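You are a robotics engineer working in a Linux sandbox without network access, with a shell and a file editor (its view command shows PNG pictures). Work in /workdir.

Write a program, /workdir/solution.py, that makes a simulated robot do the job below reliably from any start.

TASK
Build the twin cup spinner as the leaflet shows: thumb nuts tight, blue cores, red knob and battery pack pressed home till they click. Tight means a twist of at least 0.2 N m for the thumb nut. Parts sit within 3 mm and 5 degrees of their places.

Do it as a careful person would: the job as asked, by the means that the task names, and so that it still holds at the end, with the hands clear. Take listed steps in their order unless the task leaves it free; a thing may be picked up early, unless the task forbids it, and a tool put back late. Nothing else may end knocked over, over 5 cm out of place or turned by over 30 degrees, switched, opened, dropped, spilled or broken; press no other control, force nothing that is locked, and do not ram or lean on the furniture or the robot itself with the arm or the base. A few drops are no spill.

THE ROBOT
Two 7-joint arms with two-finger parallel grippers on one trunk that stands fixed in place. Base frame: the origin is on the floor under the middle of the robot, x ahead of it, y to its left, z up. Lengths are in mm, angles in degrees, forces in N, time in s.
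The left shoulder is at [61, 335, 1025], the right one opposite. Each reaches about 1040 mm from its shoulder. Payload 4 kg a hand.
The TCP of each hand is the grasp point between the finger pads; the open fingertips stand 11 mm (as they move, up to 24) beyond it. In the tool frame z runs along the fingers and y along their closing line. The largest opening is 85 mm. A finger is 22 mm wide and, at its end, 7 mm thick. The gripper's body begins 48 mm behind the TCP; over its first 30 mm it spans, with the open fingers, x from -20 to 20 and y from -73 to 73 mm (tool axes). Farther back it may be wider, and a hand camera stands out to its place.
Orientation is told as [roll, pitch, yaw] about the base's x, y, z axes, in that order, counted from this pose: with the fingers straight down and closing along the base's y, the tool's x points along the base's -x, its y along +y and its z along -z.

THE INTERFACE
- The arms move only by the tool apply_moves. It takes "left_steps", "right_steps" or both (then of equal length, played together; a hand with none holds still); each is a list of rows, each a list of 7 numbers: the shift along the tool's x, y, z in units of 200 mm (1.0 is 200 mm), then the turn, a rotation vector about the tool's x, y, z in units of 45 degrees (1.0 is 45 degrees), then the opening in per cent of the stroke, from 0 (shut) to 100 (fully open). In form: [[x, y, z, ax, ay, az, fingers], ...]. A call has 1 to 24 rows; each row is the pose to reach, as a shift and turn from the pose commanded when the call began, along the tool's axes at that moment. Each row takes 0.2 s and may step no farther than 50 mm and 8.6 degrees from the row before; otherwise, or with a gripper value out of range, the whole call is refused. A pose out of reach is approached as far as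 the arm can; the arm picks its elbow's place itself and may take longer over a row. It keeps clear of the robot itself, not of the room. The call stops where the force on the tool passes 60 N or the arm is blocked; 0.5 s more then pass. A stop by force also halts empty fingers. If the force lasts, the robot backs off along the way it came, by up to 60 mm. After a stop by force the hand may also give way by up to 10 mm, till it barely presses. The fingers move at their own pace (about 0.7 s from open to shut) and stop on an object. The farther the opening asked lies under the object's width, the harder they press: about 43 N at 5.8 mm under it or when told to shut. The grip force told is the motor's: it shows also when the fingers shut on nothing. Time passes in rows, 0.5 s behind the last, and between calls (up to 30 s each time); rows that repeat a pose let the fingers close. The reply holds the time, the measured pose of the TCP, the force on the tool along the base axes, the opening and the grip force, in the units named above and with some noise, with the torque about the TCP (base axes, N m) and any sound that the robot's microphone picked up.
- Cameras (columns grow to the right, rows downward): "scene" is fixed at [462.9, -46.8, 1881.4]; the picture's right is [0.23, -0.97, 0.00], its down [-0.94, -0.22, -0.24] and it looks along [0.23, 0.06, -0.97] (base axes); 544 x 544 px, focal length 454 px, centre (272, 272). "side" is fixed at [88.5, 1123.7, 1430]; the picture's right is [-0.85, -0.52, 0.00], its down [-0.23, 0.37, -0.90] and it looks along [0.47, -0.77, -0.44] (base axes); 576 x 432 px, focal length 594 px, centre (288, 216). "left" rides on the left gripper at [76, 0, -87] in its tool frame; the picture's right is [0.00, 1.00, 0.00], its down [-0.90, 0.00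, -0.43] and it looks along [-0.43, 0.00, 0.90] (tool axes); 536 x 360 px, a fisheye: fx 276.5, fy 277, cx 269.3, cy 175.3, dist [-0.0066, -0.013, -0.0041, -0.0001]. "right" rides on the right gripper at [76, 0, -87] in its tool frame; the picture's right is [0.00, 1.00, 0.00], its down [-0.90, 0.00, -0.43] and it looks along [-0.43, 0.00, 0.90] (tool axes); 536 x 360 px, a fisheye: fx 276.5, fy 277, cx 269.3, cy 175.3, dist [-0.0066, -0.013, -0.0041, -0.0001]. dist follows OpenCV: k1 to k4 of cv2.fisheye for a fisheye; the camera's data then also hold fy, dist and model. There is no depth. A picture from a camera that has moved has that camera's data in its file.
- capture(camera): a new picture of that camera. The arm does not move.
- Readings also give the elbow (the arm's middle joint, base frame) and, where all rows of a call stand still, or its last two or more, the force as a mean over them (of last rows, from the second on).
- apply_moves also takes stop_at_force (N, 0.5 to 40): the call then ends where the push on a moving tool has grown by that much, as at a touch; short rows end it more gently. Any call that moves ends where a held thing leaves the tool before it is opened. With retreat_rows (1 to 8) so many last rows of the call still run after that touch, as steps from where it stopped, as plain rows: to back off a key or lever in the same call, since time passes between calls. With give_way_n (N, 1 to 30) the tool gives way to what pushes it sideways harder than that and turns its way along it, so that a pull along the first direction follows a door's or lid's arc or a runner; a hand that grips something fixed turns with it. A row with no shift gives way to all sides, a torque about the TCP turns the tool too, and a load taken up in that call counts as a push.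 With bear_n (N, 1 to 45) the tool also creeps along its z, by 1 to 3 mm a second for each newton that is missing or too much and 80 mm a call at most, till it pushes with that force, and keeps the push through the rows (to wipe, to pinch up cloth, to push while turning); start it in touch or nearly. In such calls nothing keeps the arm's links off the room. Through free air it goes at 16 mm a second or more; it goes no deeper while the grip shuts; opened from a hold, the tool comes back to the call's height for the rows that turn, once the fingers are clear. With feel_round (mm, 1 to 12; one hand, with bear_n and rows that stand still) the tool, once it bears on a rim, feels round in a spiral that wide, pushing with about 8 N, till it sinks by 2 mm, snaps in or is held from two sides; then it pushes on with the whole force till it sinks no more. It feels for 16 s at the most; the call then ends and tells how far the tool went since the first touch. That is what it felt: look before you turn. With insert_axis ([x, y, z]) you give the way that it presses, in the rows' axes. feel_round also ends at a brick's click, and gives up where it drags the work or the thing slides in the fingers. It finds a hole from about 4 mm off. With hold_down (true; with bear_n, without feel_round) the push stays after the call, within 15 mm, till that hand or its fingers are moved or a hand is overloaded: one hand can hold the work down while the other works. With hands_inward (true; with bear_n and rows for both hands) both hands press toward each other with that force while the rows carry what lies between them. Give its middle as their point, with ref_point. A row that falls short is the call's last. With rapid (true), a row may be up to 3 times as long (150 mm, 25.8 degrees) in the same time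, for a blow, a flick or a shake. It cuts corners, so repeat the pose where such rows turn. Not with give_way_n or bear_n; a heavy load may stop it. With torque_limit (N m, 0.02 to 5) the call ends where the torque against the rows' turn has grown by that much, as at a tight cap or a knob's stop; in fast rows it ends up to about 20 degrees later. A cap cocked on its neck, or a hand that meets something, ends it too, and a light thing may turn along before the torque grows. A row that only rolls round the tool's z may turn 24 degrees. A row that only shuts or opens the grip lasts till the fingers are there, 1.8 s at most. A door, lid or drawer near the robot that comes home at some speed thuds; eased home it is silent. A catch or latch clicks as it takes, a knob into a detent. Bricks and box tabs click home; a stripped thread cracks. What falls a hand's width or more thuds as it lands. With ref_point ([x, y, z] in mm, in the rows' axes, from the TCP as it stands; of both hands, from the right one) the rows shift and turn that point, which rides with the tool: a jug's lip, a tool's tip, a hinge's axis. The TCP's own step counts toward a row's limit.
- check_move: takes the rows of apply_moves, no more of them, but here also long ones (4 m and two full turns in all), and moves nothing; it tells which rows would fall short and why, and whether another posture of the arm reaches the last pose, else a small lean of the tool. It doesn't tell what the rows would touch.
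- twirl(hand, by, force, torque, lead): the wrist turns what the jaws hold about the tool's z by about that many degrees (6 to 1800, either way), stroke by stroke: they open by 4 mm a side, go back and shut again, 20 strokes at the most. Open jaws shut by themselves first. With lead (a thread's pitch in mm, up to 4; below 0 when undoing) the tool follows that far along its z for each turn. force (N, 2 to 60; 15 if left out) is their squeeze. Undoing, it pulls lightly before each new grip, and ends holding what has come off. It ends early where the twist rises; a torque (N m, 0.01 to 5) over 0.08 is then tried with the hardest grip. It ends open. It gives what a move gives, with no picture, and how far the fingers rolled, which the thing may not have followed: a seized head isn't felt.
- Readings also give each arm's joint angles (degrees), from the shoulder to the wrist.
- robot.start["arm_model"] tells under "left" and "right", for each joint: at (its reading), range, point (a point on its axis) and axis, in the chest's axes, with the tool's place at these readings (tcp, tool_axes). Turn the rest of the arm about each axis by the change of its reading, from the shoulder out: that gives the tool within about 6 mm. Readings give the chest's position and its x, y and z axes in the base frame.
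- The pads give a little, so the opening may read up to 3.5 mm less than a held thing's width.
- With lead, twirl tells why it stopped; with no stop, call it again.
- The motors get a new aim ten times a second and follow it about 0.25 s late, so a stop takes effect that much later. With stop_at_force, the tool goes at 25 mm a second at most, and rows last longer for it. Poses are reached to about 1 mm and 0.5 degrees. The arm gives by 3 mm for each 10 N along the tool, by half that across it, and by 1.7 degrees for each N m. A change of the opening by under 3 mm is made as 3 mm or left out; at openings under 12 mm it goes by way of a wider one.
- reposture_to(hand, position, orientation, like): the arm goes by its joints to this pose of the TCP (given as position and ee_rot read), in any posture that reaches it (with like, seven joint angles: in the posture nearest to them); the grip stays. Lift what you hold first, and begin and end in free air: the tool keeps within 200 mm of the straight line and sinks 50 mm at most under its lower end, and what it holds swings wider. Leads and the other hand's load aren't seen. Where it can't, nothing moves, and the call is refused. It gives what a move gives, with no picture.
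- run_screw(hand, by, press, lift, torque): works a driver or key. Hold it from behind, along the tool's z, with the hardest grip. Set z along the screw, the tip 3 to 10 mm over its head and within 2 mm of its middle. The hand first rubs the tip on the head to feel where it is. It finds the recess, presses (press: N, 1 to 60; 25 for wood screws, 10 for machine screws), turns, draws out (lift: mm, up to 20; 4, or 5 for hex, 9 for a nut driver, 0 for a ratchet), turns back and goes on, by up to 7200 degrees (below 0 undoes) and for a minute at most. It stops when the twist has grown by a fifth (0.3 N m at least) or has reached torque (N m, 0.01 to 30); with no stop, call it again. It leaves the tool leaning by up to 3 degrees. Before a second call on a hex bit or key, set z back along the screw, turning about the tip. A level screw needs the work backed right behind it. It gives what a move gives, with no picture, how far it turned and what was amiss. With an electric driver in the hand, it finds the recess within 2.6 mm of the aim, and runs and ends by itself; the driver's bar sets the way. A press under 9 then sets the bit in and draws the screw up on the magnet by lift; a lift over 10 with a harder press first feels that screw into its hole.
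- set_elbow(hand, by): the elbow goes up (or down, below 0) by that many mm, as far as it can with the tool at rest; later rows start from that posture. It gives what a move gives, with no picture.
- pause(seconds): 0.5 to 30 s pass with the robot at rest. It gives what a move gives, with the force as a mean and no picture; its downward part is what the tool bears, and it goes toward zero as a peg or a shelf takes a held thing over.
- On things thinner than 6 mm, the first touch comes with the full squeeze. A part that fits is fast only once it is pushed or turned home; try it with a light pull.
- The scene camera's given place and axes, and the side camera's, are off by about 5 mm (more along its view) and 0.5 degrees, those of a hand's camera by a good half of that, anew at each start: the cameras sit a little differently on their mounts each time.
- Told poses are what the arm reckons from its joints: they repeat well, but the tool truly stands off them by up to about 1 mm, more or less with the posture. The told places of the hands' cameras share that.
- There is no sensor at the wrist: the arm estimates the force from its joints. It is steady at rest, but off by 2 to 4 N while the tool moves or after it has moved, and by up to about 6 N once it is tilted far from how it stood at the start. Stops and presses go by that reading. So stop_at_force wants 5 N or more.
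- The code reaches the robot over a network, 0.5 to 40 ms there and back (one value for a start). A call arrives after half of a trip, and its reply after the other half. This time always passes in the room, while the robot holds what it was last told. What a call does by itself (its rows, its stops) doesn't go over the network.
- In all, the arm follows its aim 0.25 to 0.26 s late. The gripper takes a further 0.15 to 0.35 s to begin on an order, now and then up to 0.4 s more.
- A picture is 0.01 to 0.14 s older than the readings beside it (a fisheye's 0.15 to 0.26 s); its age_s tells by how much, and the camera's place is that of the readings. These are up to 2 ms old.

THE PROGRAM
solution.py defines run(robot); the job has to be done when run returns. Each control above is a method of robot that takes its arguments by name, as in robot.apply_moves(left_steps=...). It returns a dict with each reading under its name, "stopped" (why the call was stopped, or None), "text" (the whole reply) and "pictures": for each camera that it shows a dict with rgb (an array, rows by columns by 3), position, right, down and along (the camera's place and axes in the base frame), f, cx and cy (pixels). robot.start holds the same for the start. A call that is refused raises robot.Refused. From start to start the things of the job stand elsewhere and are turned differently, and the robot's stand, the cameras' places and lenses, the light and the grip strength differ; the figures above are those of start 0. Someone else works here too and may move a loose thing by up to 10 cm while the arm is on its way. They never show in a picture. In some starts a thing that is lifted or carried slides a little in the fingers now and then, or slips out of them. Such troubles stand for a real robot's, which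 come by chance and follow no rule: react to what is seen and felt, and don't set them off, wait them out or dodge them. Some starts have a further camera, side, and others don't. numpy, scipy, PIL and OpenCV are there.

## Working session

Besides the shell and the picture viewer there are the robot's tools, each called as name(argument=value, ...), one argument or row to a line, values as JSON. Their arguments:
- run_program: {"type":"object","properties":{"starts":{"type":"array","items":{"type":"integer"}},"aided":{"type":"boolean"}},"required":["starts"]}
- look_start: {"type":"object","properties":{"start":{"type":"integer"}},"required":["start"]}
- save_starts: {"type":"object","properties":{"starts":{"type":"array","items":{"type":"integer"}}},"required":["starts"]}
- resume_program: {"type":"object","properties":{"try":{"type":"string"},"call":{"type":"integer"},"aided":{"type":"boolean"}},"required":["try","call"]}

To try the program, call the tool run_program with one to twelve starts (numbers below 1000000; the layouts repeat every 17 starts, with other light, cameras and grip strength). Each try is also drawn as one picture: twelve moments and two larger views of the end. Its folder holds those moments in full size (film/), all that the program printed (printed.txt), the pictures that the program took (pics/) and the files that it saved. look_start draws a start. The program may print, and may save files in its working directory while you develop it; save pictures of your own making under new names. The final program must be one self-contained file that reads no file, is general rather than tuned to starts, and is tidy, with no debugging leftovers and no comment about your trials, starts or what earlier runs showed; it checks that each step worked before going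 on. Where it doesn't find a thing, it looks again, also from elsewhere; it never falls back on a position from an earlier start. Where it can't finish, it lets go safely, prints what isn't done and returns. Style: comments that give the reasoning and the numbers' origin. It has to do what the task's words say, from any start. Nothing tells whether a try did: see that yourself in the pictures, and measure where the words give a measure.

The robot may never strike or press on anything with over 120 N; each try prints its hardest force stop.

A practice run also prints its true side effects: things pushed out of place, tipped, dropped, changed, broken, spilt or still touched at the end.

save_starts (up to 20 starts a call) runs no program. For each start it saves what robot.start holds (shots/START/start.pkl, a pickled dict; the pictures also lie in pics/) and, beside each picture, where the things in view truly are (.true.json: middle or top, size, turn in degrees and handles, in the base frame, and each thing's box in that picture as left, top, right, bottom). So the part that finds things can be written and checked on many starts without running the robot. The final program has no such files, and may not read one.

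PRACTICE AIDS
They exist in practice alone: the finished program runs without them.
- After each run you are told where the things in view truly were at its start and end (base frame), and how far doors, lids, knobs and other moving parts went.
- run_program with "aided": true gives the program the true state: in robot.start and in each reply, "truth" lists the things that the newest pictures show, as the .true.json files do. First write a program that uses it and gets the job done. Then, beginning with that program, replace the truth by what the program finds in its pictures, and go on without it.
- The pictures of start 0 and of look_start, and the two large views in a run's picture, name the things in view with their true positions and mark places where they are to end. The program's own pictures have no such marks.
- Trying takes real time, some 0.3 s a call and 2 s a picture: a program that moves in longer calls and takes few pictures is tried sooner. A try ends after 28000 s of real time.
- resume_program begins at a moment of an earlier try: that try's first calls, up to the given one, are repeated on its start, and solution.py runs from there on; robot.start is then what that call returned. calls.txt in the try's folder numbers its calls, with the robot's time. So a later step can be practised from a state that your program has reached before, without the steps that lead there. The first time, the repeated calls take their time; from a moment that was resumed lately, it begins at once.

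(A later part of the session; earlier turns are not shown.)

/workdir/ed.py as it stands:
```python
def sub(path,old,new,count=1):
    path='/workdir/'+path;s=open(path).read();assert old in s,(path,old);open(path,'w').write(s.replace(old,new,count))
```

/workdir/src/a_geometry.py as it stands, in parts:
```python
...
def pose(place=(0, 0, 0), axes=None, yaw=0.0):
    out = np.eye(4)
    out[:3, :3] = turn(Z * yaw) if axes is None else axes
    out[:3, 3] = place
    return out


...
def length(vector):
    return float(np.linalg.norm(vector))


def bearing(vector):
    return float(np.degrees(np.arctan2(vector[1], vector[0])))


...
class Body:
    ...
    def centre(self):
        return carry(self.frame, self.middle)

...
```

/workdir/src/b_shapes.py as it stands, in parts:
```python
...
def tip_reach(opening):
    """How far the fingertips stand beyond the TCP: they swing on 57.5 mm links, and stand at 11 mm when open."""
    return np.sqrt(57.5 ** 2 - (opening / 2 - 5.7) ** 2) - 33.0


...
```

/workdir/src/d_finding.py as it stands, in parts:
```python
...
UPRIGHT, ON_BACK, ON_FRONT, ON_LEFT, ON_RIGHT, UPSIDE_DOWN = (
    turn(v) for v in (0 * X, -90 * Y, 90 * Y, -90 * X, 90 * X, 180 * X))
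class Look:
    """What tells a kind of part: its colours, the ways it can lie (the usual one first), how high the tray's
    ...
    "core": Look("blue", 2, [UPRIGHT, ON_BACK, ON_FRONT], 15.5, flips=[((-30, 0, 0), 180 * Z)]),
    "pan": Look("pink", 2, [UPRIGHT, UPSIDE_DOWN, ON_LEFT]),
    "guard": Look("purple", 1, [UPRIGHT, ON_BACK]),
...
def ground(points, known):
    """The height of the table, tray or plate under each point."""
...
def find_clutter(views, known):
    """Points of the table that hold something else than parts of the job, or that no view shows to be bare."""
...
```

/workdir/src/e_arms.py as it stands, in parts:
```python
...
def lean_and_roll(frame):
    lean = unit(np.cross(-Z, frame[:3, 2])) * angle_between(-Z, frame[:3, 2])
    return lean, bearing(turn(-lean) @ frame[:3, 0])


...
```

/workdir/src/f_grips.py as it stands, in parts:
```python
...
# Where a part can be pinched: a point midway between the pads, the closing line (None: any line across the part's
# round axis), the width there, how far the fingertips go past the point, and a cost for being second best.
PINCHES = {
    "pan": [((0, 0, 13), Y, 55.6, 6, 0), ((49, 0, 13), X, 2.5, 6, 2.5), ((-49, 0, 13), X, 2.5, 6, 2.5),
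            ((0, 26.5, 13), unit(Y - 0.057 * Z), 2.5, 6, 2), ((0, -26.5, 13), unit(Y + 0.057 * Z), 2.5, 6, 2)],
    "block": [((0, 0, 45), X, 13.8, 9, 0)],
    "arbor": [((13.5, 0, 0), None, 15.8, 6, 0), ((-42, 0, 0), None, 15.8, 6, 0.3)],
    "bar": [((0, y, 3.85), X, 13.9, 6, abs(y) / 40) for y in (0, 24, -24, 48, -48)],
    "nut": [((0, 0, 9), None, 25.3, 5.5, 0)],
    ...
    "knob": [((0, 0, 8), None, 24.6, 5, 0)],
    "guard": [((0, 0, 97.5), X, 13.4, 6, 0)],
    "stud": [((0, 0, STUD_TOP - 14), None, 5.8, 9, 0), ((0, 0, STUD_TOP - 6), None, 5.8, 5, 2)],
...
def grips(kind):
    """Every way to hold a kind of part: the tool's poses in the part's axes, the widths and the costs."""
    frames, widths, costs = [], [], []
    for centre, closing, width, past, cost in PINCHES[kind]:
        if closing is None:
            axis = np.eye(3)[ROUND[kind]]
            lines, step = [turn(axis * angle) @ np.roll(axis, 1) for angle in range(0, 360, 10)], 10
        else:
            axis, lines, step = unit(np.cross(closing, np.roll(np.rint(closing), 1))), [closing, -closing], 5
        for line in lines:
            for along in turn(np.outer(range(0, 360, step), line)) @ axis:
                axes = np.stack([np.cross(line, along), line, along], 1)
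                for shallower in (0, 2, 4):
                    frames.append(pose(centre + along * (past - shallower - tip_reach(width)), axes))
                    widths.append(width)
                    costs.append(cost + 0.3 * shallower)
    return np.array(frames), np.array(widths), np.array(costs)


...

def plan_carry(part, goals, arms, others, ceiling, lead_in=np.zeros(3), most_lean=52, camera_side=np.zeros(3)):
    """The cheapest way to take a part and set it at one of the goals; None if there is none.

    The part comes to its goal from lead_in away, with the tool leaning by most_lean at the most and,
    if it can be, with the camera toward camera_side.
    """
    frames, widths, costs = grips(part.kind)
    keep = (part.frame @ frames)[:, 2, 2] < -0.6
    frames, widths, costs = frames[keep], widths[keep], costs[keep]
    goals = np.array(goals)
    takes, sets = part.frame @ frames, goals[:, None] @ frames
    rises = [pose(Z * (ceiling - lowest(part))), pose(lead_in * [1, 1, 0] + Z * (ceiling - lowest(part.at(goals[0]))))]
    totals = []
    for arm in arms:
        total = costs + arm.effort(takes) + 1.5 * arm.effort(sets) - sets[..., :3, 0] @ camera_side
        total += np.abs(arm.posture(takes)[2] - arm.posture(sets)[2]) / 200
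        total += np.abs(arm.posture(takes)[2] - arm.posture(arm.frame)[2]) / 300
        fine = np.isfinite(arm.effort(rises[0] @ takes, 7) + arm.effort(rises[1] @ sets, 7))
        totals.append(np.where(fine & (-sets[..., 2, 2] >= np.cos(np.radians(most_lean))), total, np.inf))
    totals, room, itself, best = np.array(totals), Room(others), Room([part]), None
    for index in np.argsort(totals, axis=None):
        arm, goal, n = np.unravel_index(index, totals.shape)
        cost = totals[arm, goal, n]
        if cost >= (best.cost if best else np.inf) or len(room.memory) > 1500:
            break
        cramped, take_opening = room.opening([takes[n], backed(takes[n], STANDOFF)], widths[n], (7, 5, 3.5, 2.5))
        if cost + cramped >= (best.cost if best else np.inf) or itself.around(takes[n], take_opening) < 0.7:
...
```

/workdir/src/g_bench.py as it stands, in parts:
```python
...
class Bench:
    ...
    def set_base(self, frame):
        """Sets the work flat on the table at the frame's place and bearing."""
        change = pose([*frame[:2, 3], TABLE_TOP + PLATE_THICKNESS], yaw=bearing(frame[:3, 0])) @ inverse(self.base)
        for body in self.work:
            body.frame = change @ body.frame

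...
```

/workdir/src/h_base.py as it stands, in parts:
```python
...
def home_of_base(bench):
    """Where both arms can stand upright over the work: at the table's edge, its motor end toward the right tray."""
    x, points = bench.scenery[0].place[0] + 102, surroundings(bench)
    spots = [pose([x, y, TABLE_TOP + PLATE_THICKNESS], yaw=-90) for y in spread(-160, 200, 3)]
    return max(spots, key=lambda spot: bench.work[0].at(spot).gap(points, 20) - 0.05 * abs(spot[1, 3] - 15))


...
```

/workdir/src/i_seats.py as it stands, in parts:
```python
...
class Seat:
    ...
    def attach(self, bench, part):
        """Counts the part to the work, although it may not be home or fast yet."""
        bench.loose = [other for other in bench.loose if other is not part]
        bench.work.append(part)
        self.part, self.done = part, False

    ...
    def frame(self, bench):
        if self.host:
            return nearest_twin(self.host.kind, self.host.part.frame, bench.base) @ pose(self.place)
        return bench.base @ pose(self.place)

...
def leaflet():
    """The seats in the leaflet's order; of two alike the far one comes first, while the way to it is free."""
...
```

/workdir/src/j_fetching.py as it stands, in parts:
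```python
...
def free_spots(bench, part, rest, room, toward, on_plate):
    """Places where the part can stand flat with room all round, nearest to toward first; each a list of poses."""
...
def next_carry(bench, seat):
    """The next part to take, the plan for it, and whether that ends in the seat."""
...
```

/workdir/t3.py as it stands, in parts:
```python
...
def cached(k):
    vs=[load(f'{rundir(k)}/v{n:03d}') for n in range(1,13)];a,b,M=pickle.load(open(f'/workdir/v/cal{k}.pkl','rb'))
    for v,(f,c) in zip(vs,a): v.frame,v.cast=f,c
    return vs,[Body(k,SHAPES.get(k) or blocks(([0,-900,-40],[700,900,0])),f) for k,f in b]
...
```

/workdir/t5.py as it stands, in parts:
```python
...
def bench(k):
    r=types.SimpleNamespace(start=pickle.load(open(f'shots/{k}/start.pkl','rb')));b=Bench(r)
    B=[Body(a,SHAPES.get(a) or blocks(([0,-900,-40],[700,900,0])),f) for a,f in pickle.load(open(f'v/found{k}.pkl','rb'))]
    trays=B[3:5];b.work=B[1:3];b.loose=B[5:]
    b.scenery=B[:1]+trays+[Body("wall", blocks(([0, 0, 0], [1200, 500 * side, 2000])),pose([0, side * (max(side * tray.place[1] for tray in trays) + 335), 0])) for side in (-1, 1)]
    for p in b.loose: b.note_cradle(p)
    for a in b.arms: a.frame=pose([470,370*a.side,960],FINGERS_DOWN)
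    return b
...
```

```bash
cd /workdir && cat t5.py | head -30; cat > t14.py <<'EOF'
# dry run with a dropped part: t14.py layout seed
from t5 import *
import t5
t5.log=lambda *a:None
def dropped(k,rng,only=None):
    vs,_=cached(k)
    for idx,rests in ((0,[UPSIDE_DOWN,ON_LEFT,UPRIGHT]),(2,[ON_BACK]),(4,[UPRIGHT]),(6,[ON_BACK,UPSIDE_DOWN,UPRIGHT]),(8,[ON_BACK,UPSIDE_DOWN]),(12,[ON_BACK,ON_FRONT,UPRIGHT]),(14,[ON_BACK,ON_FRONT,UPRIGHT]),(16,[UPSIDE_DOWN,ON_LEFT]),(17,[ON_FRONT,ON_LEFT]),(18,[ON_BACK,UPSIDE_DOWN]),(19,[ON_BACK])):
      for rest in rests:
        b=bench(k);b.clutter=find_clutter(vs,b.known);b.set_base(home_of_base(b));seats=leaflet()
        s=seats[idx]
        if only and s.kind not in only: continue
        for q in seats[:idx]:
            p=next(p for p in b.loose if p.kind==q.kind);p.frame=q.frame(b);q.attach(b,p)
        same=[p for p in b.loose if p.kind==s.kind];part=same[0]
        for p in same[1:]: b.loose.remove(p)
        spots=list(itertools.islice(free_spots(b,part,rest,4,part.centre+rng.normal(size=3)*25,False),1))[0]
        part.frame=spots[rng.integers(len(spots))]
        t=time.process_time();line=f'{k} {s.kind} up={part.frame[2,:3].round()} at {part.centre.round()} yaw {bearing(part.frame[:3,1]):.0f}'
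        try:
            for _ in range(6):
                p,plan,final=next_carry(b,s);f=lambda g:'%.0f/%.0f'%(length(lean_and_roll(g)[0]),lean_and_roll(g)[1])
                line+=f' [{"" if final else p.kind+"->"+str(plan.goal[:3,3].round())} {plan.arm.name[0]} c{plan.cost:.0f} {f(p.frame@plan.grip)} {f(plan.goal@plan.grip)}]'
                p.frame=plan.goal;plan.arm.frame=plan.goal@plan.grip
                if final: break
            else: line+=' NOT FINAL'
        except Trouble as e: line+=' TROUBLE '+str(e)
        print(line+' %.0fs'%(time.process_time()-t),flush=True)
dropped(int(sys.argv[1]),np.random.default_rng(int(sys.argv[2])),sys.argv[3:])
EOF
export OMP_NUM_THREADS=1; (timeout 560 python3 t14.py 7 0 > v/d7.txt 2>&1 &) ; timeout 560 python3 t14.py 10 1 > v/d10.txt 2>&1; sleep 3; cat v/d7.txt v/d10.txt | cut -c1-220
```

```text
# offline planning on the surveyed layouts
from t3 import *
import types
exec(open('dev/harness.py').read())
def log(*a): print(*a,flush=True)
def bench(k):
    r=types.SimpleNamespace(start=pickle.load(open(f'shots/{k}/start.pkl','rb')));b=Bench(r)
    B=[Body(a,SHAPES.get(a) or blocks(([0,-900,-40],[700,900,0])),f) for a,f in pickle.load(open(f'v/found{k}.pkl','rb'))]
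    trays=B[3:5];b.work=B[1:3];b.loose=B[5:]
    b.scenery=B[:1]+trays+[Body("wall", blocks(([0, 0, 0], [1200, 500 * side, 2000])),pose([0, side * (max(side * tray.place[1] for tray in trays) + 335), 0])) for side in (-1, 1)]
    for p in b.loose: b.note_cradle(p)
    for a in b.arms: a.frame=pose([470,370*a.side,960],FINGERS_DOWN)
    return b
if __name__=='__main__':
  for k in map(int,sys.argv[1:]):
    b=bench(k);h=home_of_base(b);print(k,pf(b.base),'gap %.0f'%b.work[0].at(h).gap(surroundings(b)),end=' ');plan_base_grips(b,base_path(b,h))
7 pan up=[ 0.  0. -1.] at [654. 336. 757.] yaw -0 TROUBLE no grip on the pan serves 22s
7 pan up=[ 0. -1.  0.] at [643. 348. 776.] yaw 120 [pan->[770. 204. 740.] l c11 50/120 40/30] [ l c2 10/-60 10/-90] 6s
7 pan up=[0. 0. 1.] at [666. 336. 757.] yaw 180 [ l c3 0/-0 0/0] 1s
7 block up=[1. 0. 0.] at [ 770. -168.  755.] yaw -0 TROUBLE no grip on the block serves 0s
7 arbor up=[0. 0. 1.] at [666. 408. 760.] yaw 180 [ l c3 10/90 14/-91] 2s
7 bar up=[1. 0. 0.] at [ 770. -204.  755.] yaw -90 TROUBLE no grip on the bar serves 0s
7 bar up=[ 0.  0. -1.] at [ 782. -228.  752.] yaw 60 [guard->[ 770. -432.  740.] r c1 10/-0 10/30] TROUBLE no grip on the bar serves 13s
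7 bar up=[0. 0. 1.] at [ 770. -228.  752.] yaw -90 TROUBLE no grip on the bar serves 5s
7 nut up=[1. 0. 0.] at [584. 372. 761.] yaw -30 [nut->[774. -78. 753.] l c6 0/60 30/-120] [nut->[770.  12. 740.] r c12 50/60 40/-120] [ l c4 20/-60 20/-50] 391s
7 nut up=[ 0.  0. -1.] at [584. 384. 755.] yaw 30 TROUBLE no grip on the nut serves 19s
7 gear up=[1. 0. 0.] at [ 701. -156.  760.] yaw 90 [gear->[ 629. -126.  796.] r c8 40/150 51/85] [ r c-1 0/90 0/90] 11s
7 gear up=[-1.  0.  0.] at [ 701. -168.  760.] yaw 60 [gear->[ 629. -191.  796.] r c10 40/60 50/90] [ r c-1 0/90 0/90] 10s
7 gear up=[0. 0. 1.] at [ 677. -132.  779.] yaw -150 [ r c2 14/-59 10/90] 2s
7 core up=[1. 0. 0.] at [724. 408. 778.] yaw 90 [core->[724. 441. 791.] l c7 50/120 40/97] [ l c-0 0/-83 0/-90] 2s
7 core up=[-1.  0.  0.] at [805. 372. 778.] yaw 90 [core->[738. 322. 791.] l c7 50/-130 40/-83] [ l c-1 0/-83 0/-90] 1s
7 core up=[0. 0. 1.] at [735. 408. 776.] yaw -90 [ l c7 10/-0 0/90] 2s
7 battery up=[ 0.  0. -1.] at [ 561. -240.  768.] yaw -90 [knob->[ 759. -132.  748.] r c2 10/-24 10/-30] [battery->[759.   8. 764.] l c10 40/-90 50/90] [battery->[ 561. -252.  748.] r c7 50/90 40/90] [ r c1 0/-0 0/90] 19
7 battery up=[ 0. -1.  0.] at [ 561. -264.  772.] yaw -90 [battery->[755. -84. 764.] r c2 5/90 5/-0] [battery->[ 561. -252.  748.] l c8 45/-0 45/90] [ r c1 0/-0 0/90] 10s
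7 motor up=[-1.  0.  0.] at [ 596. -396.  777.] yaw 90 [guard->[ 817. -432.  740.] r c2 20/-0 20/30] [motor->[768. -23. 761.] r c5 25/0 25/-120] [motor->[ 752. -144.  748.] r c10 40/60 50/180] [ r c0 5/0 5/-90] 7s
7 motor up=[ 0. -1.  0.] at [ 643. -312.  769.] yaw 180 [motor->[ 752. -144.  748.] r c9 45/180 45/90] [ r c0 5/0 5/-90] 1s
10 pan up=[ 0.  0. -1.] at [660. 420. 757.] yaw 180 TROUBLE no grip on the pan serves 24s
10 pan up=[ 0. -1.  0.] at [684. 408. 776.] yaw -0 TROUBLE no grip on the pan serves 2s
10 pan up=[0. 0. 1.] at [672. 408. 757.] yaw -0 [ l c3 0/-0 0/0] 1s
10 block up=[1. 0. 0.] at [ 768. -108.  755.] yaw -0 TROUBLE no grip on the block serves 0s
10 arbor up=[0. 0. 1.] at [768. 468. 760.] yaw 90 TROUBLE no grip on the arbor serves 12s
10 bar up=[1. 0. 0.] at [ 744. -252.  755.] yaw 180 TROUBLE no grip on the bar serves 0s
10 bar up=[ 0.  0. -1.] at [ 744. -180.  752.] yaw 120 [guard->[ 768. -348.  740.] r c1 10/-0 10/-0] TROUBLE no grip on the bar serves 27s
10 bar up=[0. 0. 1.] at [ 744. -180.  752.] yaw -60 [guard->[ 768. -348.  740.] r c1 10/-0 10/-0] TROUBLE no grip on the bar serves 233s
10 nut up=[1. 0. 0.] at [780. 360. 761.] yaw -120 [nut->[771. -90. 761.] l c6 10/-30 30/-120] [nut->[768.  84. 740.] r c12 50/60 40/-110] [ l c2 10/-40 10/-30] 99s
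10 nut up=[ 0.  0. -1.] at [792. 408. 755.] yaw 120 TROUBLE no grip on the nut serves 9s
10 gear up=[1. 0. 0.] at [696. -96. 760.] yaw -90 [gear->[629. -75. 795.] r c8 40/160 51/85] [ r c-1 10/90 10/90] 9s
10 gear up=[-1.  0.  0.] at [ 696. -108.  760.] yaw 90 [gear->[ 629. -140.  796.] l c11 40/-60 50/90] [ r c-1 10/90 10/90] 13s
10 gear up=[0. 0. 1.] at [ 588. -132.  779.] yaw -120 [ r c-0 0/-30 10/90] 1s
10 core up=[1. 0. 0.] at [732. 468. 778.] yaw -90 [core->[732. 496. 791.] l c7 50/110 40/94] [ l c-0 0/-86 0/-90] 2s
10 core up=[-1.  0.  0.] at [804. 540. 778.] yaw 30 [core->[739. 376. 791.] l c8 50/50 41/90] [ l c-1 0/-86 0/-90] 2s
10 core up=[0. 0. 1.] at [744. 468. 776.] yaw 90 [ l c3 10/0 10/-90] 2s
10 battery up=[ 0.  0. -1.] at [ 600. -204.  768.] yaw -150 [battery->[744. -44. 756.] r c9 40/120 50/90] [battery->[ 636. -204.  748.] l c10 40/90 50/-90] [ r c1 0/90 0/90] 11s
10 battery up=[ 0. -1.  0.] at [ 564. -204.  772.] yaw 90 [battery->[708. -96. 748.] r c7 50/90 40/90] [ r c1 0/0 0/90] 3s
10 motor up=[-1.  0.  0.] at [ 576. -252.  785.] yaw -0 [motor->[799. -24. 761.] r c5 25/90 25/-0] [motor->[776.  -2. 740.] l c10 45/-0 45/120] [ l c1 25/-60 25/-90] 9s
10 motor up=[ 0. -1.  0.] at [ 588. -264.  769.] yaw 150 [motor->[782.   4. 740.] r c8 50/150 40/60] [ l c0 20/-30 20/-90] 2s
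```

```bash
cd /workdir && cat > e1.py <<'EOF'
from ed import sub
sub('src/f_grips.py','''# round axis), the width there, how far the fingertips go past the point, and a cost for being second best.
''','''# round axis), the width there, how far the fingertips go past the point, and a cost for being second best.
# The last pinch of a block, a bar and the guard serves when they have fallen flat.
''')
sub('src/f_grips.py','''    "block": [((0, 0, 45), X, 13.8, 9, 0)],''','''    "block": [((0, 0, 45), X, 13.8, 9, 0), ((0, 0, 51), Y, 72.7, -0.5, 3)],''')
sub('src/f_grips.py','''    "bar": [((0, y, 3.85), X, 13.9, 6, abs(y) / 40) for y in (0, 24, -24, 48, -48)],''','''    "bar": [((0, y, 3.85), X, 13.9, past, abs(y) / 40 + cost)
            for past, cost in ((6, 0), (1, 3)) for y in (0, 24, -24, 48, -48)],''')
sub('src/f_grips.py','''    "guard": [((0, 0, 97.5), X, 13.4, 6, 0)],''','''    "guard": [((0, 0, 97.5), X, 13.4, 6, 0), ((0, 0, 98), Y, 39.2, 2, 3)],''')
sub('src/f_grips.py','''                for shallower in (0, 2, 4):
                    frames.append(pose(centre + along * (past - shallower - tip_reach(width)), axes))
                    widths.append(width)
                    costs.append(cost + 0.3 * shallower)
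''','''                # Fingers that slant across a low part have to hold it with their lower corner, to clear the table.
                slant = kind in ("nut", "knob") and 0.5 < abs(along[2]) < 0.85
                for shallower, aside in itertools.product((0, 2, 4), (0, 6, -6) if slant else (0,)):
                    frames.append(pose(centre, axes) @ pose([aside, 0, past - shallower - tip_reach(width)]))
                    widths.append(width)
                    costs.append(cost + 0.3 * (shallower + abs(aside)))
''')
sub('src/f_grips.py','''    keep = (part.frame @ frames)[:, 2, 2] < -0.6
    frames, widths, costs = frames[keep], widths[keep], costs[keep]
''','''    keep = ((part.frame @ frames)[:, 2, 2] < -0.6) & clears_ground(part.frame @ frames, widths, others)
    frames, widths, costs = frames[keep], widths[keep], costs[keep]
''')
sub('src/f_grips.py','''    totals = []
    for arm in arms:
''','''    totals, possible = [], (-sets[..., 2, 2] >= np.cos(np.radians(most_lean))) & clears_ground(sets, widths, others)
    for arm in arms:
''')
sub('src/f_grips.py','''np.where(fine & (-sets[..., 2, 2] >= np.cos(np.radians(most_lean))), total, np.inf)''','''np.where(fine & possible, total, np.inf)''')
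sub('src/f_grips.py','''def plan_carry(''','''def clears_ground(frames, widths, bodies):
    """For many tool poses at once, whether the lower corner of each fingertip stays off the table and the boards."""
    x, y, z, place = np.moveaxis(frames[..., :3, :], -1, 0)
    corner = place + z * tip_reach(widths)[:, None] - 11 * x * np.sign(x[..., 2:])
    tips = np.stack([corner + side * y * widths[:, None] / 2 for side in (-1, 1)])
    return (tips[..., 2] > ground(tips.reshape(-1, 3), bodies).reshape(tips.shape[:-1]) + 0.7).all(0)


def plan_carry(''')
sub('src/d_finding.py','''Look("pink", 2, [UPRIGHT, UPSIDE_DOWN, ON_LEFT])''','''Look("pink", 2, [UPRIGHT, UPSIDE_DOWN, ON_BACK, ON_LEFT])''')
EOF
PYTHONPATH=. python3 e1.py; export OMP_NUM_THREADS=1; (timeout 560 python3 t14.py 7 0 pan block bar nut knob guard > v/d7.txt 2>&1 &) ; timeout 560 python3 t14.py 10 1 pan block bar nut knob guard > v/d10.txt 2>&1; sleep 3; cat v/d7.txt v/d10.txt | cut -c1-220
```

```text
7 pan up=[ 0.  0. -1.] at [654. 336. 757.] yaw -0 TROUBLE no grip on the pan serves 3s
7 pan up=[ 0. -1.  0.] at [643. 348. 776.] yaw 120 [pan->[770. 204. 740.] l c11 50/120 40/30] [ l c2 10/-60 10/-90] 6s
7 pan up=[0. 0. 1.] at [666. 336. 757.] yaw 180 [ l c3 0/-0 0/0] 1s
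7 block up=[1. 0. 0.] at [ 770. -168.  755.] yaw -0 TROUBLE no grip on the block serves 2s
7 bar up=[1. 0. 0.] at [ 735. -228.  755.] yaw 90 TROUBLE no grip on the bar serves 0s
7 bar up=[ 0.  0. -1.] at [ 770. -204.  752.] yaw 90 [guard->[ 817. -396.  740.] r c1 15/-0 15/-0] TROUBLE no grip on the bar serves 8s
7 bar up=[0. 0. 1.] at [ 782. -228.  752.] yaw -120 [ r c6 10/60 10/0] 1s
10 pan up=[ 0.  0. -1.] at [660. 420. 757.] yaw 180 TROUBLE no grip on the pan serves 3s
10 pan up=[ 0. -1.  0.] at [684. 408. 776.] yaw -0 TROUBLE no grip on the pan serves 2s
10 pan up=[0. 0. 1.] at [672. 408. 757.] yaw -0 [ l c3 0/-0 0/0] 1s
10 block up=[1. 0. 0.] at [ 768. -108.  755.] yaw -0 TROUBLE no grip on the block serves 2s
10 bar up=[1. 0. 0.] at [ 744. -180.  755.] yaw 120 TROUBLE no grip on the bar serves 0s
10 bar up=[ 0.  0. -1.] at [ 744. -180.  752.] yaw -60 [guard->[ 768. -348.  740.] r c1 10/-0 10/-0] TROUBLE no grip on the bar serves 9s
10 bar up=[0. 0. 1.] at [ 744. -180.  752.] yaw -60 [ r c6 10/-60 10/0] 1s
10 nut up=[1. 0. 0.] at [708. 360. 761.] yaw 60 TROUBLE no grip on the nut serves 5s
10 nut up=[ 0.  0. -1.] at [792. 360. 755.] yaw 60 TROUBLE no grip on the nut serves 3s
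10 knob up=[1. 0. 0.] at [564. -96. 761.] yaw -60 [knob->[740. -96. 761.] l c4 10/-150 22/2] [knob->[ 576. -192.  748.] l c14 40/0 50/160] [ r c1 0/20 0/40] 17s
10 knob up=[ 0.  0. -1.] at [ 564. -156.  756.] yaw 30 TROUBLE no grip on the knob serves 11s
10 guard up=[1. 0. 0.] at [ 768. -372.  753.] yaw 180 TROUBLE no grip on the guard serves 0s
```

```bash
cd /workdir && ls && wc -l src/*.py && diff -ru bak/src_033 src | head -300
```

```text
all.sh
bak
build.py
c1.py
c2.py
crop.py
dev
dimfit.py
dims.py
dump.py
e1.py
e6
ed.py
ex
geo.py
k1.py
k2.py
k3.py
k4.py
k5.py
lg.sh
lib0.py
lib1.py
m1.pkl
m1.py
m2.py
m3.py
m4.py
m5.py
off.py
pics
q1.py
q2.py
rect.py
runs
sheet.py
shots
solution.py
src
start0
sv.py
sv2.py
t1.py
t10.py
t11.py
t12.py
t13.py
t14.py
t2.py
t3.py
t4.py
t5.py
t6.py
t7.py
t8.py
t9.py
truth.py
tw.sh
v
   229 src/a_geometry.py
   151 src/b_shapes.py
   258 src/c_vision.py
   425 src/d_finding.py
   165 src/e_arms.py
   144 src/f_grips.py
   275 src/g_bench.py
   105 src/h_base.py
    99 src/i_seats.py
   122 src/j_fetching.py
   238 src/k_fitting.py
   134 src/z_run.py
  2345 total
diff -ru bak/src_033/d_finding.py src/d_finding.py
--- bak/src_033/d_finding.py	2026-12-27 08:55:14.613735229 +0000
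+++ src/d_finding.py	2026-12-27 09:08:52.167304215 +0000
@@ -20,7 +20,7 @@
 # Large parts of clear colour come first: once found, they explain pixels that could pass for the others.
 LOOKS = {
     "core": Look("blue", 2, [UPRIGHT, ON_BACK, ON_FRONT], 15.5, flips=[((-30, 0, 0), 180 * Z)]),
-    "pan": Look("pink", 2, [UPRIGHT, UPSIDE_DOWN, ON_LEFT]),
+    "pan": Look("pink", 2, [UPRIGHT, UPSIDE_DOWN, ON_BACK, ON_LEFT]),
     "guard": Look("purple", 1, [UPRIGHT, ON_BACK]),
     "block": Look("teal", 2, [UPRIGHT, ON_BACK]),
     "motor": Look("teal", 1, [UPRIGHT, ON_FRONT, ON_LEFT, ON_RIGHT], 0, ("gold", blocks(([-54, -15, 37], [-43, 15, 67]))),
diff -ru bak/src_033/f_grips.py src/f_grips.py
--- bak/src_033/f_grips.py	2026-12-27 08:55:14.613474638 +0000
+++ src/f_grips.py	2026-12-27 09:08:52.167062731 +0000
@@ -4,19 +4,21 @@
 
 # Where a part can be pinched: a point midway between the pads, the closing line (None: any line across the part's
 # round axis), the width there, how far the fingertips go past the point, and a cost for being second best.
+# The last pinch of a block, a bar and the guard serves when they have fallen flat.
 PINCHES = {
     "pan": [((0, 0, 13), Y, 55.6, 6, 0), ((49, 0, 13), X, 2.5, 6, 2.5), ((-49, 0, 13), X, 2.5, 6, 2.5),
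             ((0, 26.5, 13), unit(Y - 0.057 * Z), 2.5, 6, 2), ((0, -26.5, 13), unit(Y + 0.057 * Z), 2.5, 6, 2)],
-    "block": [((0, 0, 45), X, 13.8, 9, 0)],
+    "block": [((0, 0, 45), X, 13.8, 9, 0), ((0, 0, 51), Y, 72.7, -0.5, 3)],
     "arbor": [((13.5, 0, 0), None, 15.8, 6, 0), ((-42, 0, 0), None, 15.8, 6, 0.3)],
-    "bar": [((0, y, 3.85), X, 13.9, 6, abs(y) / 40) for y in (0, 24, -24, 48, -48)],
+    "bar": [((0, y, 3.85), X, 13.9, past, abs(y) / 40 + cost)
+            for past, cost in ((6, 0), (1, 3)) for y in (0, 24, -24, 48, -48)],
     "nut": [((0, 0, 9), None, 25.3, 5.5, 0)],
     "gear": [((8.5, 0, 0), None, 62.5, 6, 0), ((22.5, 0, 0), None, 25.9, 6, 0.5)],
     "core": [((-28, 0, 0), None, 55.9, 7, 0)],
     "battery": [((0, 0, 21), Y, 47.6, 6, 0), ((0, 0, 21), X, 31.8, 6, 0.2), ((0, 0, 20), Z, 39.6, 5, 1)],
     "motor": [((0, 0, 56), Y, 41.6, 8, 0), ((0, 0, 65), X, 41.6, 7, 1.5)],
     "knob": [((0, 0, 8), None, 24.6, 5, 0)],
-    "guard": [((0, 0, 97.5), X, 13.4, 6, 0)],
+    "guard": [((0, 0, 97.5), X, 13.4, 6, 0), ((0, 0, 98), Y, 39.2, 2, 3)],
     "stud": [((0, 0, STUD_TOP - 14), None, 5.8, 9, 0), ((0, 0, STUD_TOP - 6), None, 5.8, 5, 2)],
 }
 STANDOFF = 35.0  # The fingers come in along their length from this far back.
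@@ -35,10 +37,12 @@
         for line in lines:
             for along in turn(np.outer(range(0, 360, step), line)) @ axis:
                 axes = np.stack([np.cross(line, along), line, along], 1)
-                for shallower in (0, 2, 4):
-                    frames.append(pose(centre + along * (past - shallower - tip_reach(width)), axes))
+                # Fingers that slant across a low part have to hold it with their lower corner, to clear the table.
+                slant = kind in ("nut", "knob") and 0.5 < abs(along[2]) < 0.85
+                for shallower, aside in itertools.product((0, 2, 4), (0, 6, -6) if slant else (0,)):
+                    frames.append(pose(centre, axes) @ pose([aside, 0, past - shallower - tip_reach(width)]))
                     widths.append(width)
-                    costs.append(cost + 0.3 * shallower)
+                    costs.append(cost + 0.3 * (shallower + abs(aside)))
     return np.array(frames), np.array(widths), np.array(costs)
 
 
@@ -97,6 +101,14 @@
         self.take_opening, self.release_opening = take_opening, release_opening
 
 
+def clears_ground(frames, widths, bodies):
+    """For many tool poses at once, whether the lower corner of each fingertip stays off the table and the boards."""
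+    x, y, z, place = np.moveaxis(frames[..., :3, :], -1, 0)
+    corner = place + z * tip_reach(widths)[:, None] - 11 * x * np.sign(x[..., 2:])
+    tips = np.stack([corner + side * y * widths[:, None] / 2 for side in (-1, 1)])
+    return (tips[..., 2] > ground(tips.reshape(-1, 3), bodies).reshape(tips.shape[:-1]) + 0.7).all(0)
+
+
 def plan_carry(part, goals, arms, others, ceiling, lead_in=np.zeros(3), most_lean=52, camera_side=np.zeros(3)):
     """The cheapest way to take a part and set it at one of the goals; None if there is none.
 
@@ -104,18 +116,18 @@
     if it can be, with the camera toward camera_side.
     """
     frames, widths, costs = grips(part.kind)
-    keep = (part.frame @ frames)[:, 2, 2] < -0.6
+    keep = ((part.frame @ frames)[:, 2, 2] < -0.6) & clears_ground(part.frame @ frames, widths, others)
     frames, widths, costs = frames[keep], widths[keep], costs[keep]
     goals = np.array(goals)
     takes, sets = part.frame @ frames, goals[:, None] @ frames
     rises = [pose(Z * (ceiling - lowest(part))), pose(lead_in * [1, 1, 0] + Z * (ceiling - lowest(part.at(goals[0]))))]
-    totals = []
+    totals, possible = [], (-sets[..., 2, 2] >= np.cos(np.radians(most_lean))) & clears_ground(sets, widths, others)
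     for arm in arms:
         total = costs + arm.effort(takes) + 1.5 * arm.effort(sets) - sets[..., :3, 0] @ camera_side
         total += np.abs(arm.posture(takes)[2] - arm.posture(sets)[2]) / 200
         total += np.abs(arm.posture(takes)[2] - arm.posture(arm.frame)[2]) / 300
         fine = np.isfinite(arm.effort(rises[0] @ takes, 7) + arm.effort(rises[1] @ sets, 7))
-        totals.append(np.where(fine & (-sets[..., 2, 2] >= np.cos(np.radians(most_lean))), total, np.inf))
+        totals.append(np.where(fine & possible, total, np.inf))
     totals, room, itself, best = np.array(totals), Room(others), Room([part]), None
     for index in np.argsort(totals, axis=None):
         arm, goal, n = np.unravel_index(index, totals.shape)
diff -ru bak/src_033/k_fitting.py src/k_fitting.py
--- bak/src_033/k_fitting.py	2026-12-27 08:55:14.613853767 +0000
+++ src/k_fitting.py	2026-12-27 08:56:20.116586845 +0000
@@ -225,7 +225,8 @@
         bench.sight_work(view)
         left = measure(bench, seat, nut, [view])
         bench.close_in(arm, upright(arm, STROKE / 2))
-        strokes = max(int(left / PITCH * 360 / STROKE), 0)
+        # The last half turn is left to twirl, which feels the twist rise but may miss a nut that is seated already.
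+        strokes = max(int((left / PITCH * 360 - 150) / STROKE), 0)
         spin_down(arm, width, strokes)
         nut.frame = shifted(nut.frame, -Z * PITCH * strokes * STROKE / 360)
         stopped = arm.read(bench.robot.twirl(hand=arm.name, by=600, force=30, lead=PITCH, torque=TWIST))["stopped"]
```

```bash
cd /workdir && cat src/f_grips.py
```

```text
# ---------------------------------------------------------------- choosing a grip

# Where a part can be pinched: a point midway between the pads, the closing line (None: any line across the part's
# round axis), the width there, how far the fingertips go past the point, and a cost for being second best.
# The last pinch of a block, a bar and the guard serves when they have fallen flat.
PINCHES = {
    "pan": [((0, 0, 13), Y, 55.6, 6, 0), ((49, 0, 13), X, 2.5, 6, 2.5), ((-49, 0, 13), X, 2.5, 6, 2.5),
            ((0, 26.5, 13), unit(Y - 0.057 * Z), 2.5, 6, 2), ((0, -26.5, 13), unit(Y + 0.057 * Z), 2.5, 6, 2)],
    "block": [((0, 0, 45), X, 13.8, 9, 0), ((0, 0, 51), Y, 72.7, -0.5, 3)],
    "arbor": [((13.5, 0, 0), None, 15.8, 6, 0), ((-42, 0, 0), None, 15.8, 6, 0.3)],
    "bar": [((0, y, 3.85), X, 13.9, past, abs(y) / 40 + cost)
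            for past, cost in ((6, 0), (1, 3)) for y in (0, 24, -24, 48, -48)],
    "nut": [((0, 0, 9), None, 25.3, 5.5, 0)],
    "gear": [((8.5, 0, 0), None, 62.5, 6, 0), ((22.5, 0, 0), None, 25.9, 6, 0.5)],
    "core": [((-28, 0, 0), None, 55.9, 7, 0)],
    "battery": [((0, 0, 21), Y, 47.6, 6, 0), ((0, 0, 21), X, 31.8, 6, 0.2), ((0, 0, 20), Z, 39.6, 5, 1)],
    "motor": [((0, 0, 56), Y, 41.6, 8, 0), ((0, 0, 65), X, 41.6, 7, 1.5)],
    "knob": [((0, 0, 8), None, 24.6, 5, 0)],
    "guard": [((0, 0, 97.5), X, 13.4, 6, 0), ((0, 0, 98), Y, 39.2, 2, 3)],
    "stud": [((0, 0, STUD_TOP - 14), None, 5.8, 9, 0), ((0, 0, STUD_TOP - 6), None, 5.8, 5, 2)],
}
STANDOFF = 35.0  # The fingers come in along their length from this far back.


@functools.lru_cache(maxsize=None)
def grips(kind):
    """Every way to hold a kind of part: the tool's poses in the part's axes, the widths and the costs."""
    frames, widths, costs = [], [], []
    for centre, closing, width, past, cost in PINCHES[kind]:
        if closing is None:
            axis = np.eye(3)[ROUND[kind]]
            lines, step = [turn(axis * angle) @ np.roll(axis, 1) for angle in range(0, 360, 10)], 10
        else:
            axis, lines, step = unit(np.cross(closing, np.roll(np.rint(closing), 1))), [closing, -closing], 5
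        for line in lines:
            for along in turn(np.outer(range(0, 360, step), line)) @ axis:
                axes = np.stack([np.cross(line, along), line, along], 1)
                # Fingers that slant across a low part have to hold it with their lower corner, to clear the table.
                slant = kind in ("nut", "knob") and 0.5 < abs(along[2]) < 0.85
                for shallower, aside in itertools.product((0, 2, 4), (0, 6, -6) if slant else (0,)):
                    frames.append(pose(centre, axes) @ pose([aside, 0, past - shallower - tip_reach(width)]))
                    widths.append(width)
                    costs.append(cost + 0.3 * (shallower + abs(aside)))
    return np.array(frames), np.array(widths), np.array(costs)


def twins(kind, frame):
    """The poses in which a part is the same as in this one."""
    if kind in ROUND:
        return [frame @ pose(axes=turn(np.eye(3)[ROUND[kind]] * angle)) for angle in range(0, 360, 10)]
    return [frame, frame @ pose(yaw=180)] if kind in TWOFOLD else [frame]


def lowest(body):
    return body.corners[:, 2].min()


def highest(body):
    return body.corners[:, 2].max()


class Room:
    """Tells how much room the hand has among some bodies."""

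    PLENTY = 7.0

    def __init__(self, bodies):
        self.bodies, self.memory = bodies, {}
        self.cloud = np.vstack([np.zeros((0, 3))] + [body.skin for body in bodies
                                                     if body.kind not in ("table", "wall", "tray", "plate")])

    def around(self, frame, opening):
        key = (np.rint(frame * 50).astype(int).tobytes(), round(opening))
        if key not in self.memory:
            # The hand's corners find flat faces, and the bodies' skins find edges and pins.
            hand = Body("hand", hand_shape(round(opening), True), frame)
            corners = hand.corners
            self.memory[key] = min([hand.gap(self.cloud, self.PLENTY)]
                                   + [body.gap(corners, self.PLENTY) for body in self.bodies])
        return self.memory[key]

    def opening(self, frames, width, gaps):
        """The cost for lack of room at these poses, and the opening that shares the room best with the part."""
        best = (-np.inf, 0)
        for gap in gaps:
            opening = float(np.clip(width + 2 * gap, 13, WIDEST))
            room = min(self.around(frame, opening) for frame in frames)
            best = max(best, (min(room, gap, self.around(frames[0], width)), opening))
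            if room >= gap or room < -4:
                break
        return (max(gaps[0] - best[0], 0) / 4) ** 2 + 1 / best[0] if best[0] > 0.7 else np.inf, best[1]


class Plan:
    """How a part gets to a goal: by which arm and grip, with what openings to take it and to let it go."""

    def __init__(self, cost, arm, grip, width, goal, take_opening, release_opening):
        self.cost, self.arm, self.grip, self.width, self.goal = cost, arm, grip, width, goal
        self.take_opening, self.release_opening = take_opening, release_opening


def clears_ground(frames, widths, bodies):
    """For many tool poses at once, whether the lower corner of each fingertip stays off the table and the boards."""
    x, y, z, place = np.moveaxis(frames[..., :3, :], -1, 0)
    corner = place + z * tip_reach(widths)[:, None] - 11 * x * np.sign(x[..., 2:])
    tips = np.stack([corner + side * y * widths[:, None] / 2 for side in (-1, 1)])
    return (tips[..., 2] > ground(tips.reshape(-1, 3), bodies).reshape(tips.shape[:-1]) + 0.7).all(0)


def plan_carry(part, goals, arms, others, ceiling, lead_in=np.zeros(3), most_lean=52, camera_side=np.zeros(3)):
    """The cheapest way to take a part and set it at one of the goals; None if there is none.

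    The part comes to its goal from lead_in away, with the tool leaning by most_lean at the most and,
    if it can be, with the camera toward camera_side.
    """
    frames, widths, costs = grips(part.kind)
    keep = ((part.frame @ frames)[:, 2, 2] < -0.6) & clears_ground(part.frame @ frames, widths, others)
    frames, widths, costs = frames[keep], widths[keep], costs[keep]
    goals = np.array(goals)
    takes, sets = part.frame @ frames, goals[:, None] @ frames
    rises = [pose(Z * (ceiling - lowest(part))), pose(lead_in * [1, 1, 0] + Z * (ceiling - lowest(part.at(goals[0]))))]
    totals, possible = [], (-sets[..., 2, 2] >= np.cos(np.radians(most_lean))) & clears_ground(sets, widths, others)
    for arm in arms:
        total = costs + arm.effort(takes) + 1.5 * arm.effort(sets) - sets[..., :3, 0] @ camera_side
        total += np.abs(arm.posture(takes)[2] - arm.posture(sets)[2]) / 200
        total += np.abs(arm.posture(takes)[2] - arm.posture(arm.frame)[2]) / 300
        fine = np.isfinite(arm.effort(rises[0] @ takes, 7) + arm.effort(rises[1] @ sets, 7))
        totals.append(np.where(fine & possible, total, np.inf))
    totals, room, itself, best = np.array(totals), Room(others), Room([part]), None
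    for index in np.argsort(totals, axis=None):
        arm, goal, n = np.unravel_index(index, totals.shape)
        cost = totals[arm, goal, n]
        if cost >= (best.cost if best else np.inf) or len(room.memory) > 1500:
            break
        cramped, take_opening = room.opening([takes[n], backed(takes[n], STANDOFF)], widths[n], (7, 5, 3.5, 2.5))
        if cost + cramped >= (best.cost if best else np.inf) or itself.around(takes[n], take_opening) < 0.7:
            continue
        cost += cramped
        cramped, release_opening = room.opening([sets[goal, n], shifted(sets[goal, n], lead_in)], widths[n], (4, 2.5))
        if cost + cramped < (best.cost if best else np.inf):
            best = Plan(cost + cramped, arms[arm], frames[n], widths[n], goals[goal], take_opening, release_opening)
    return best
```

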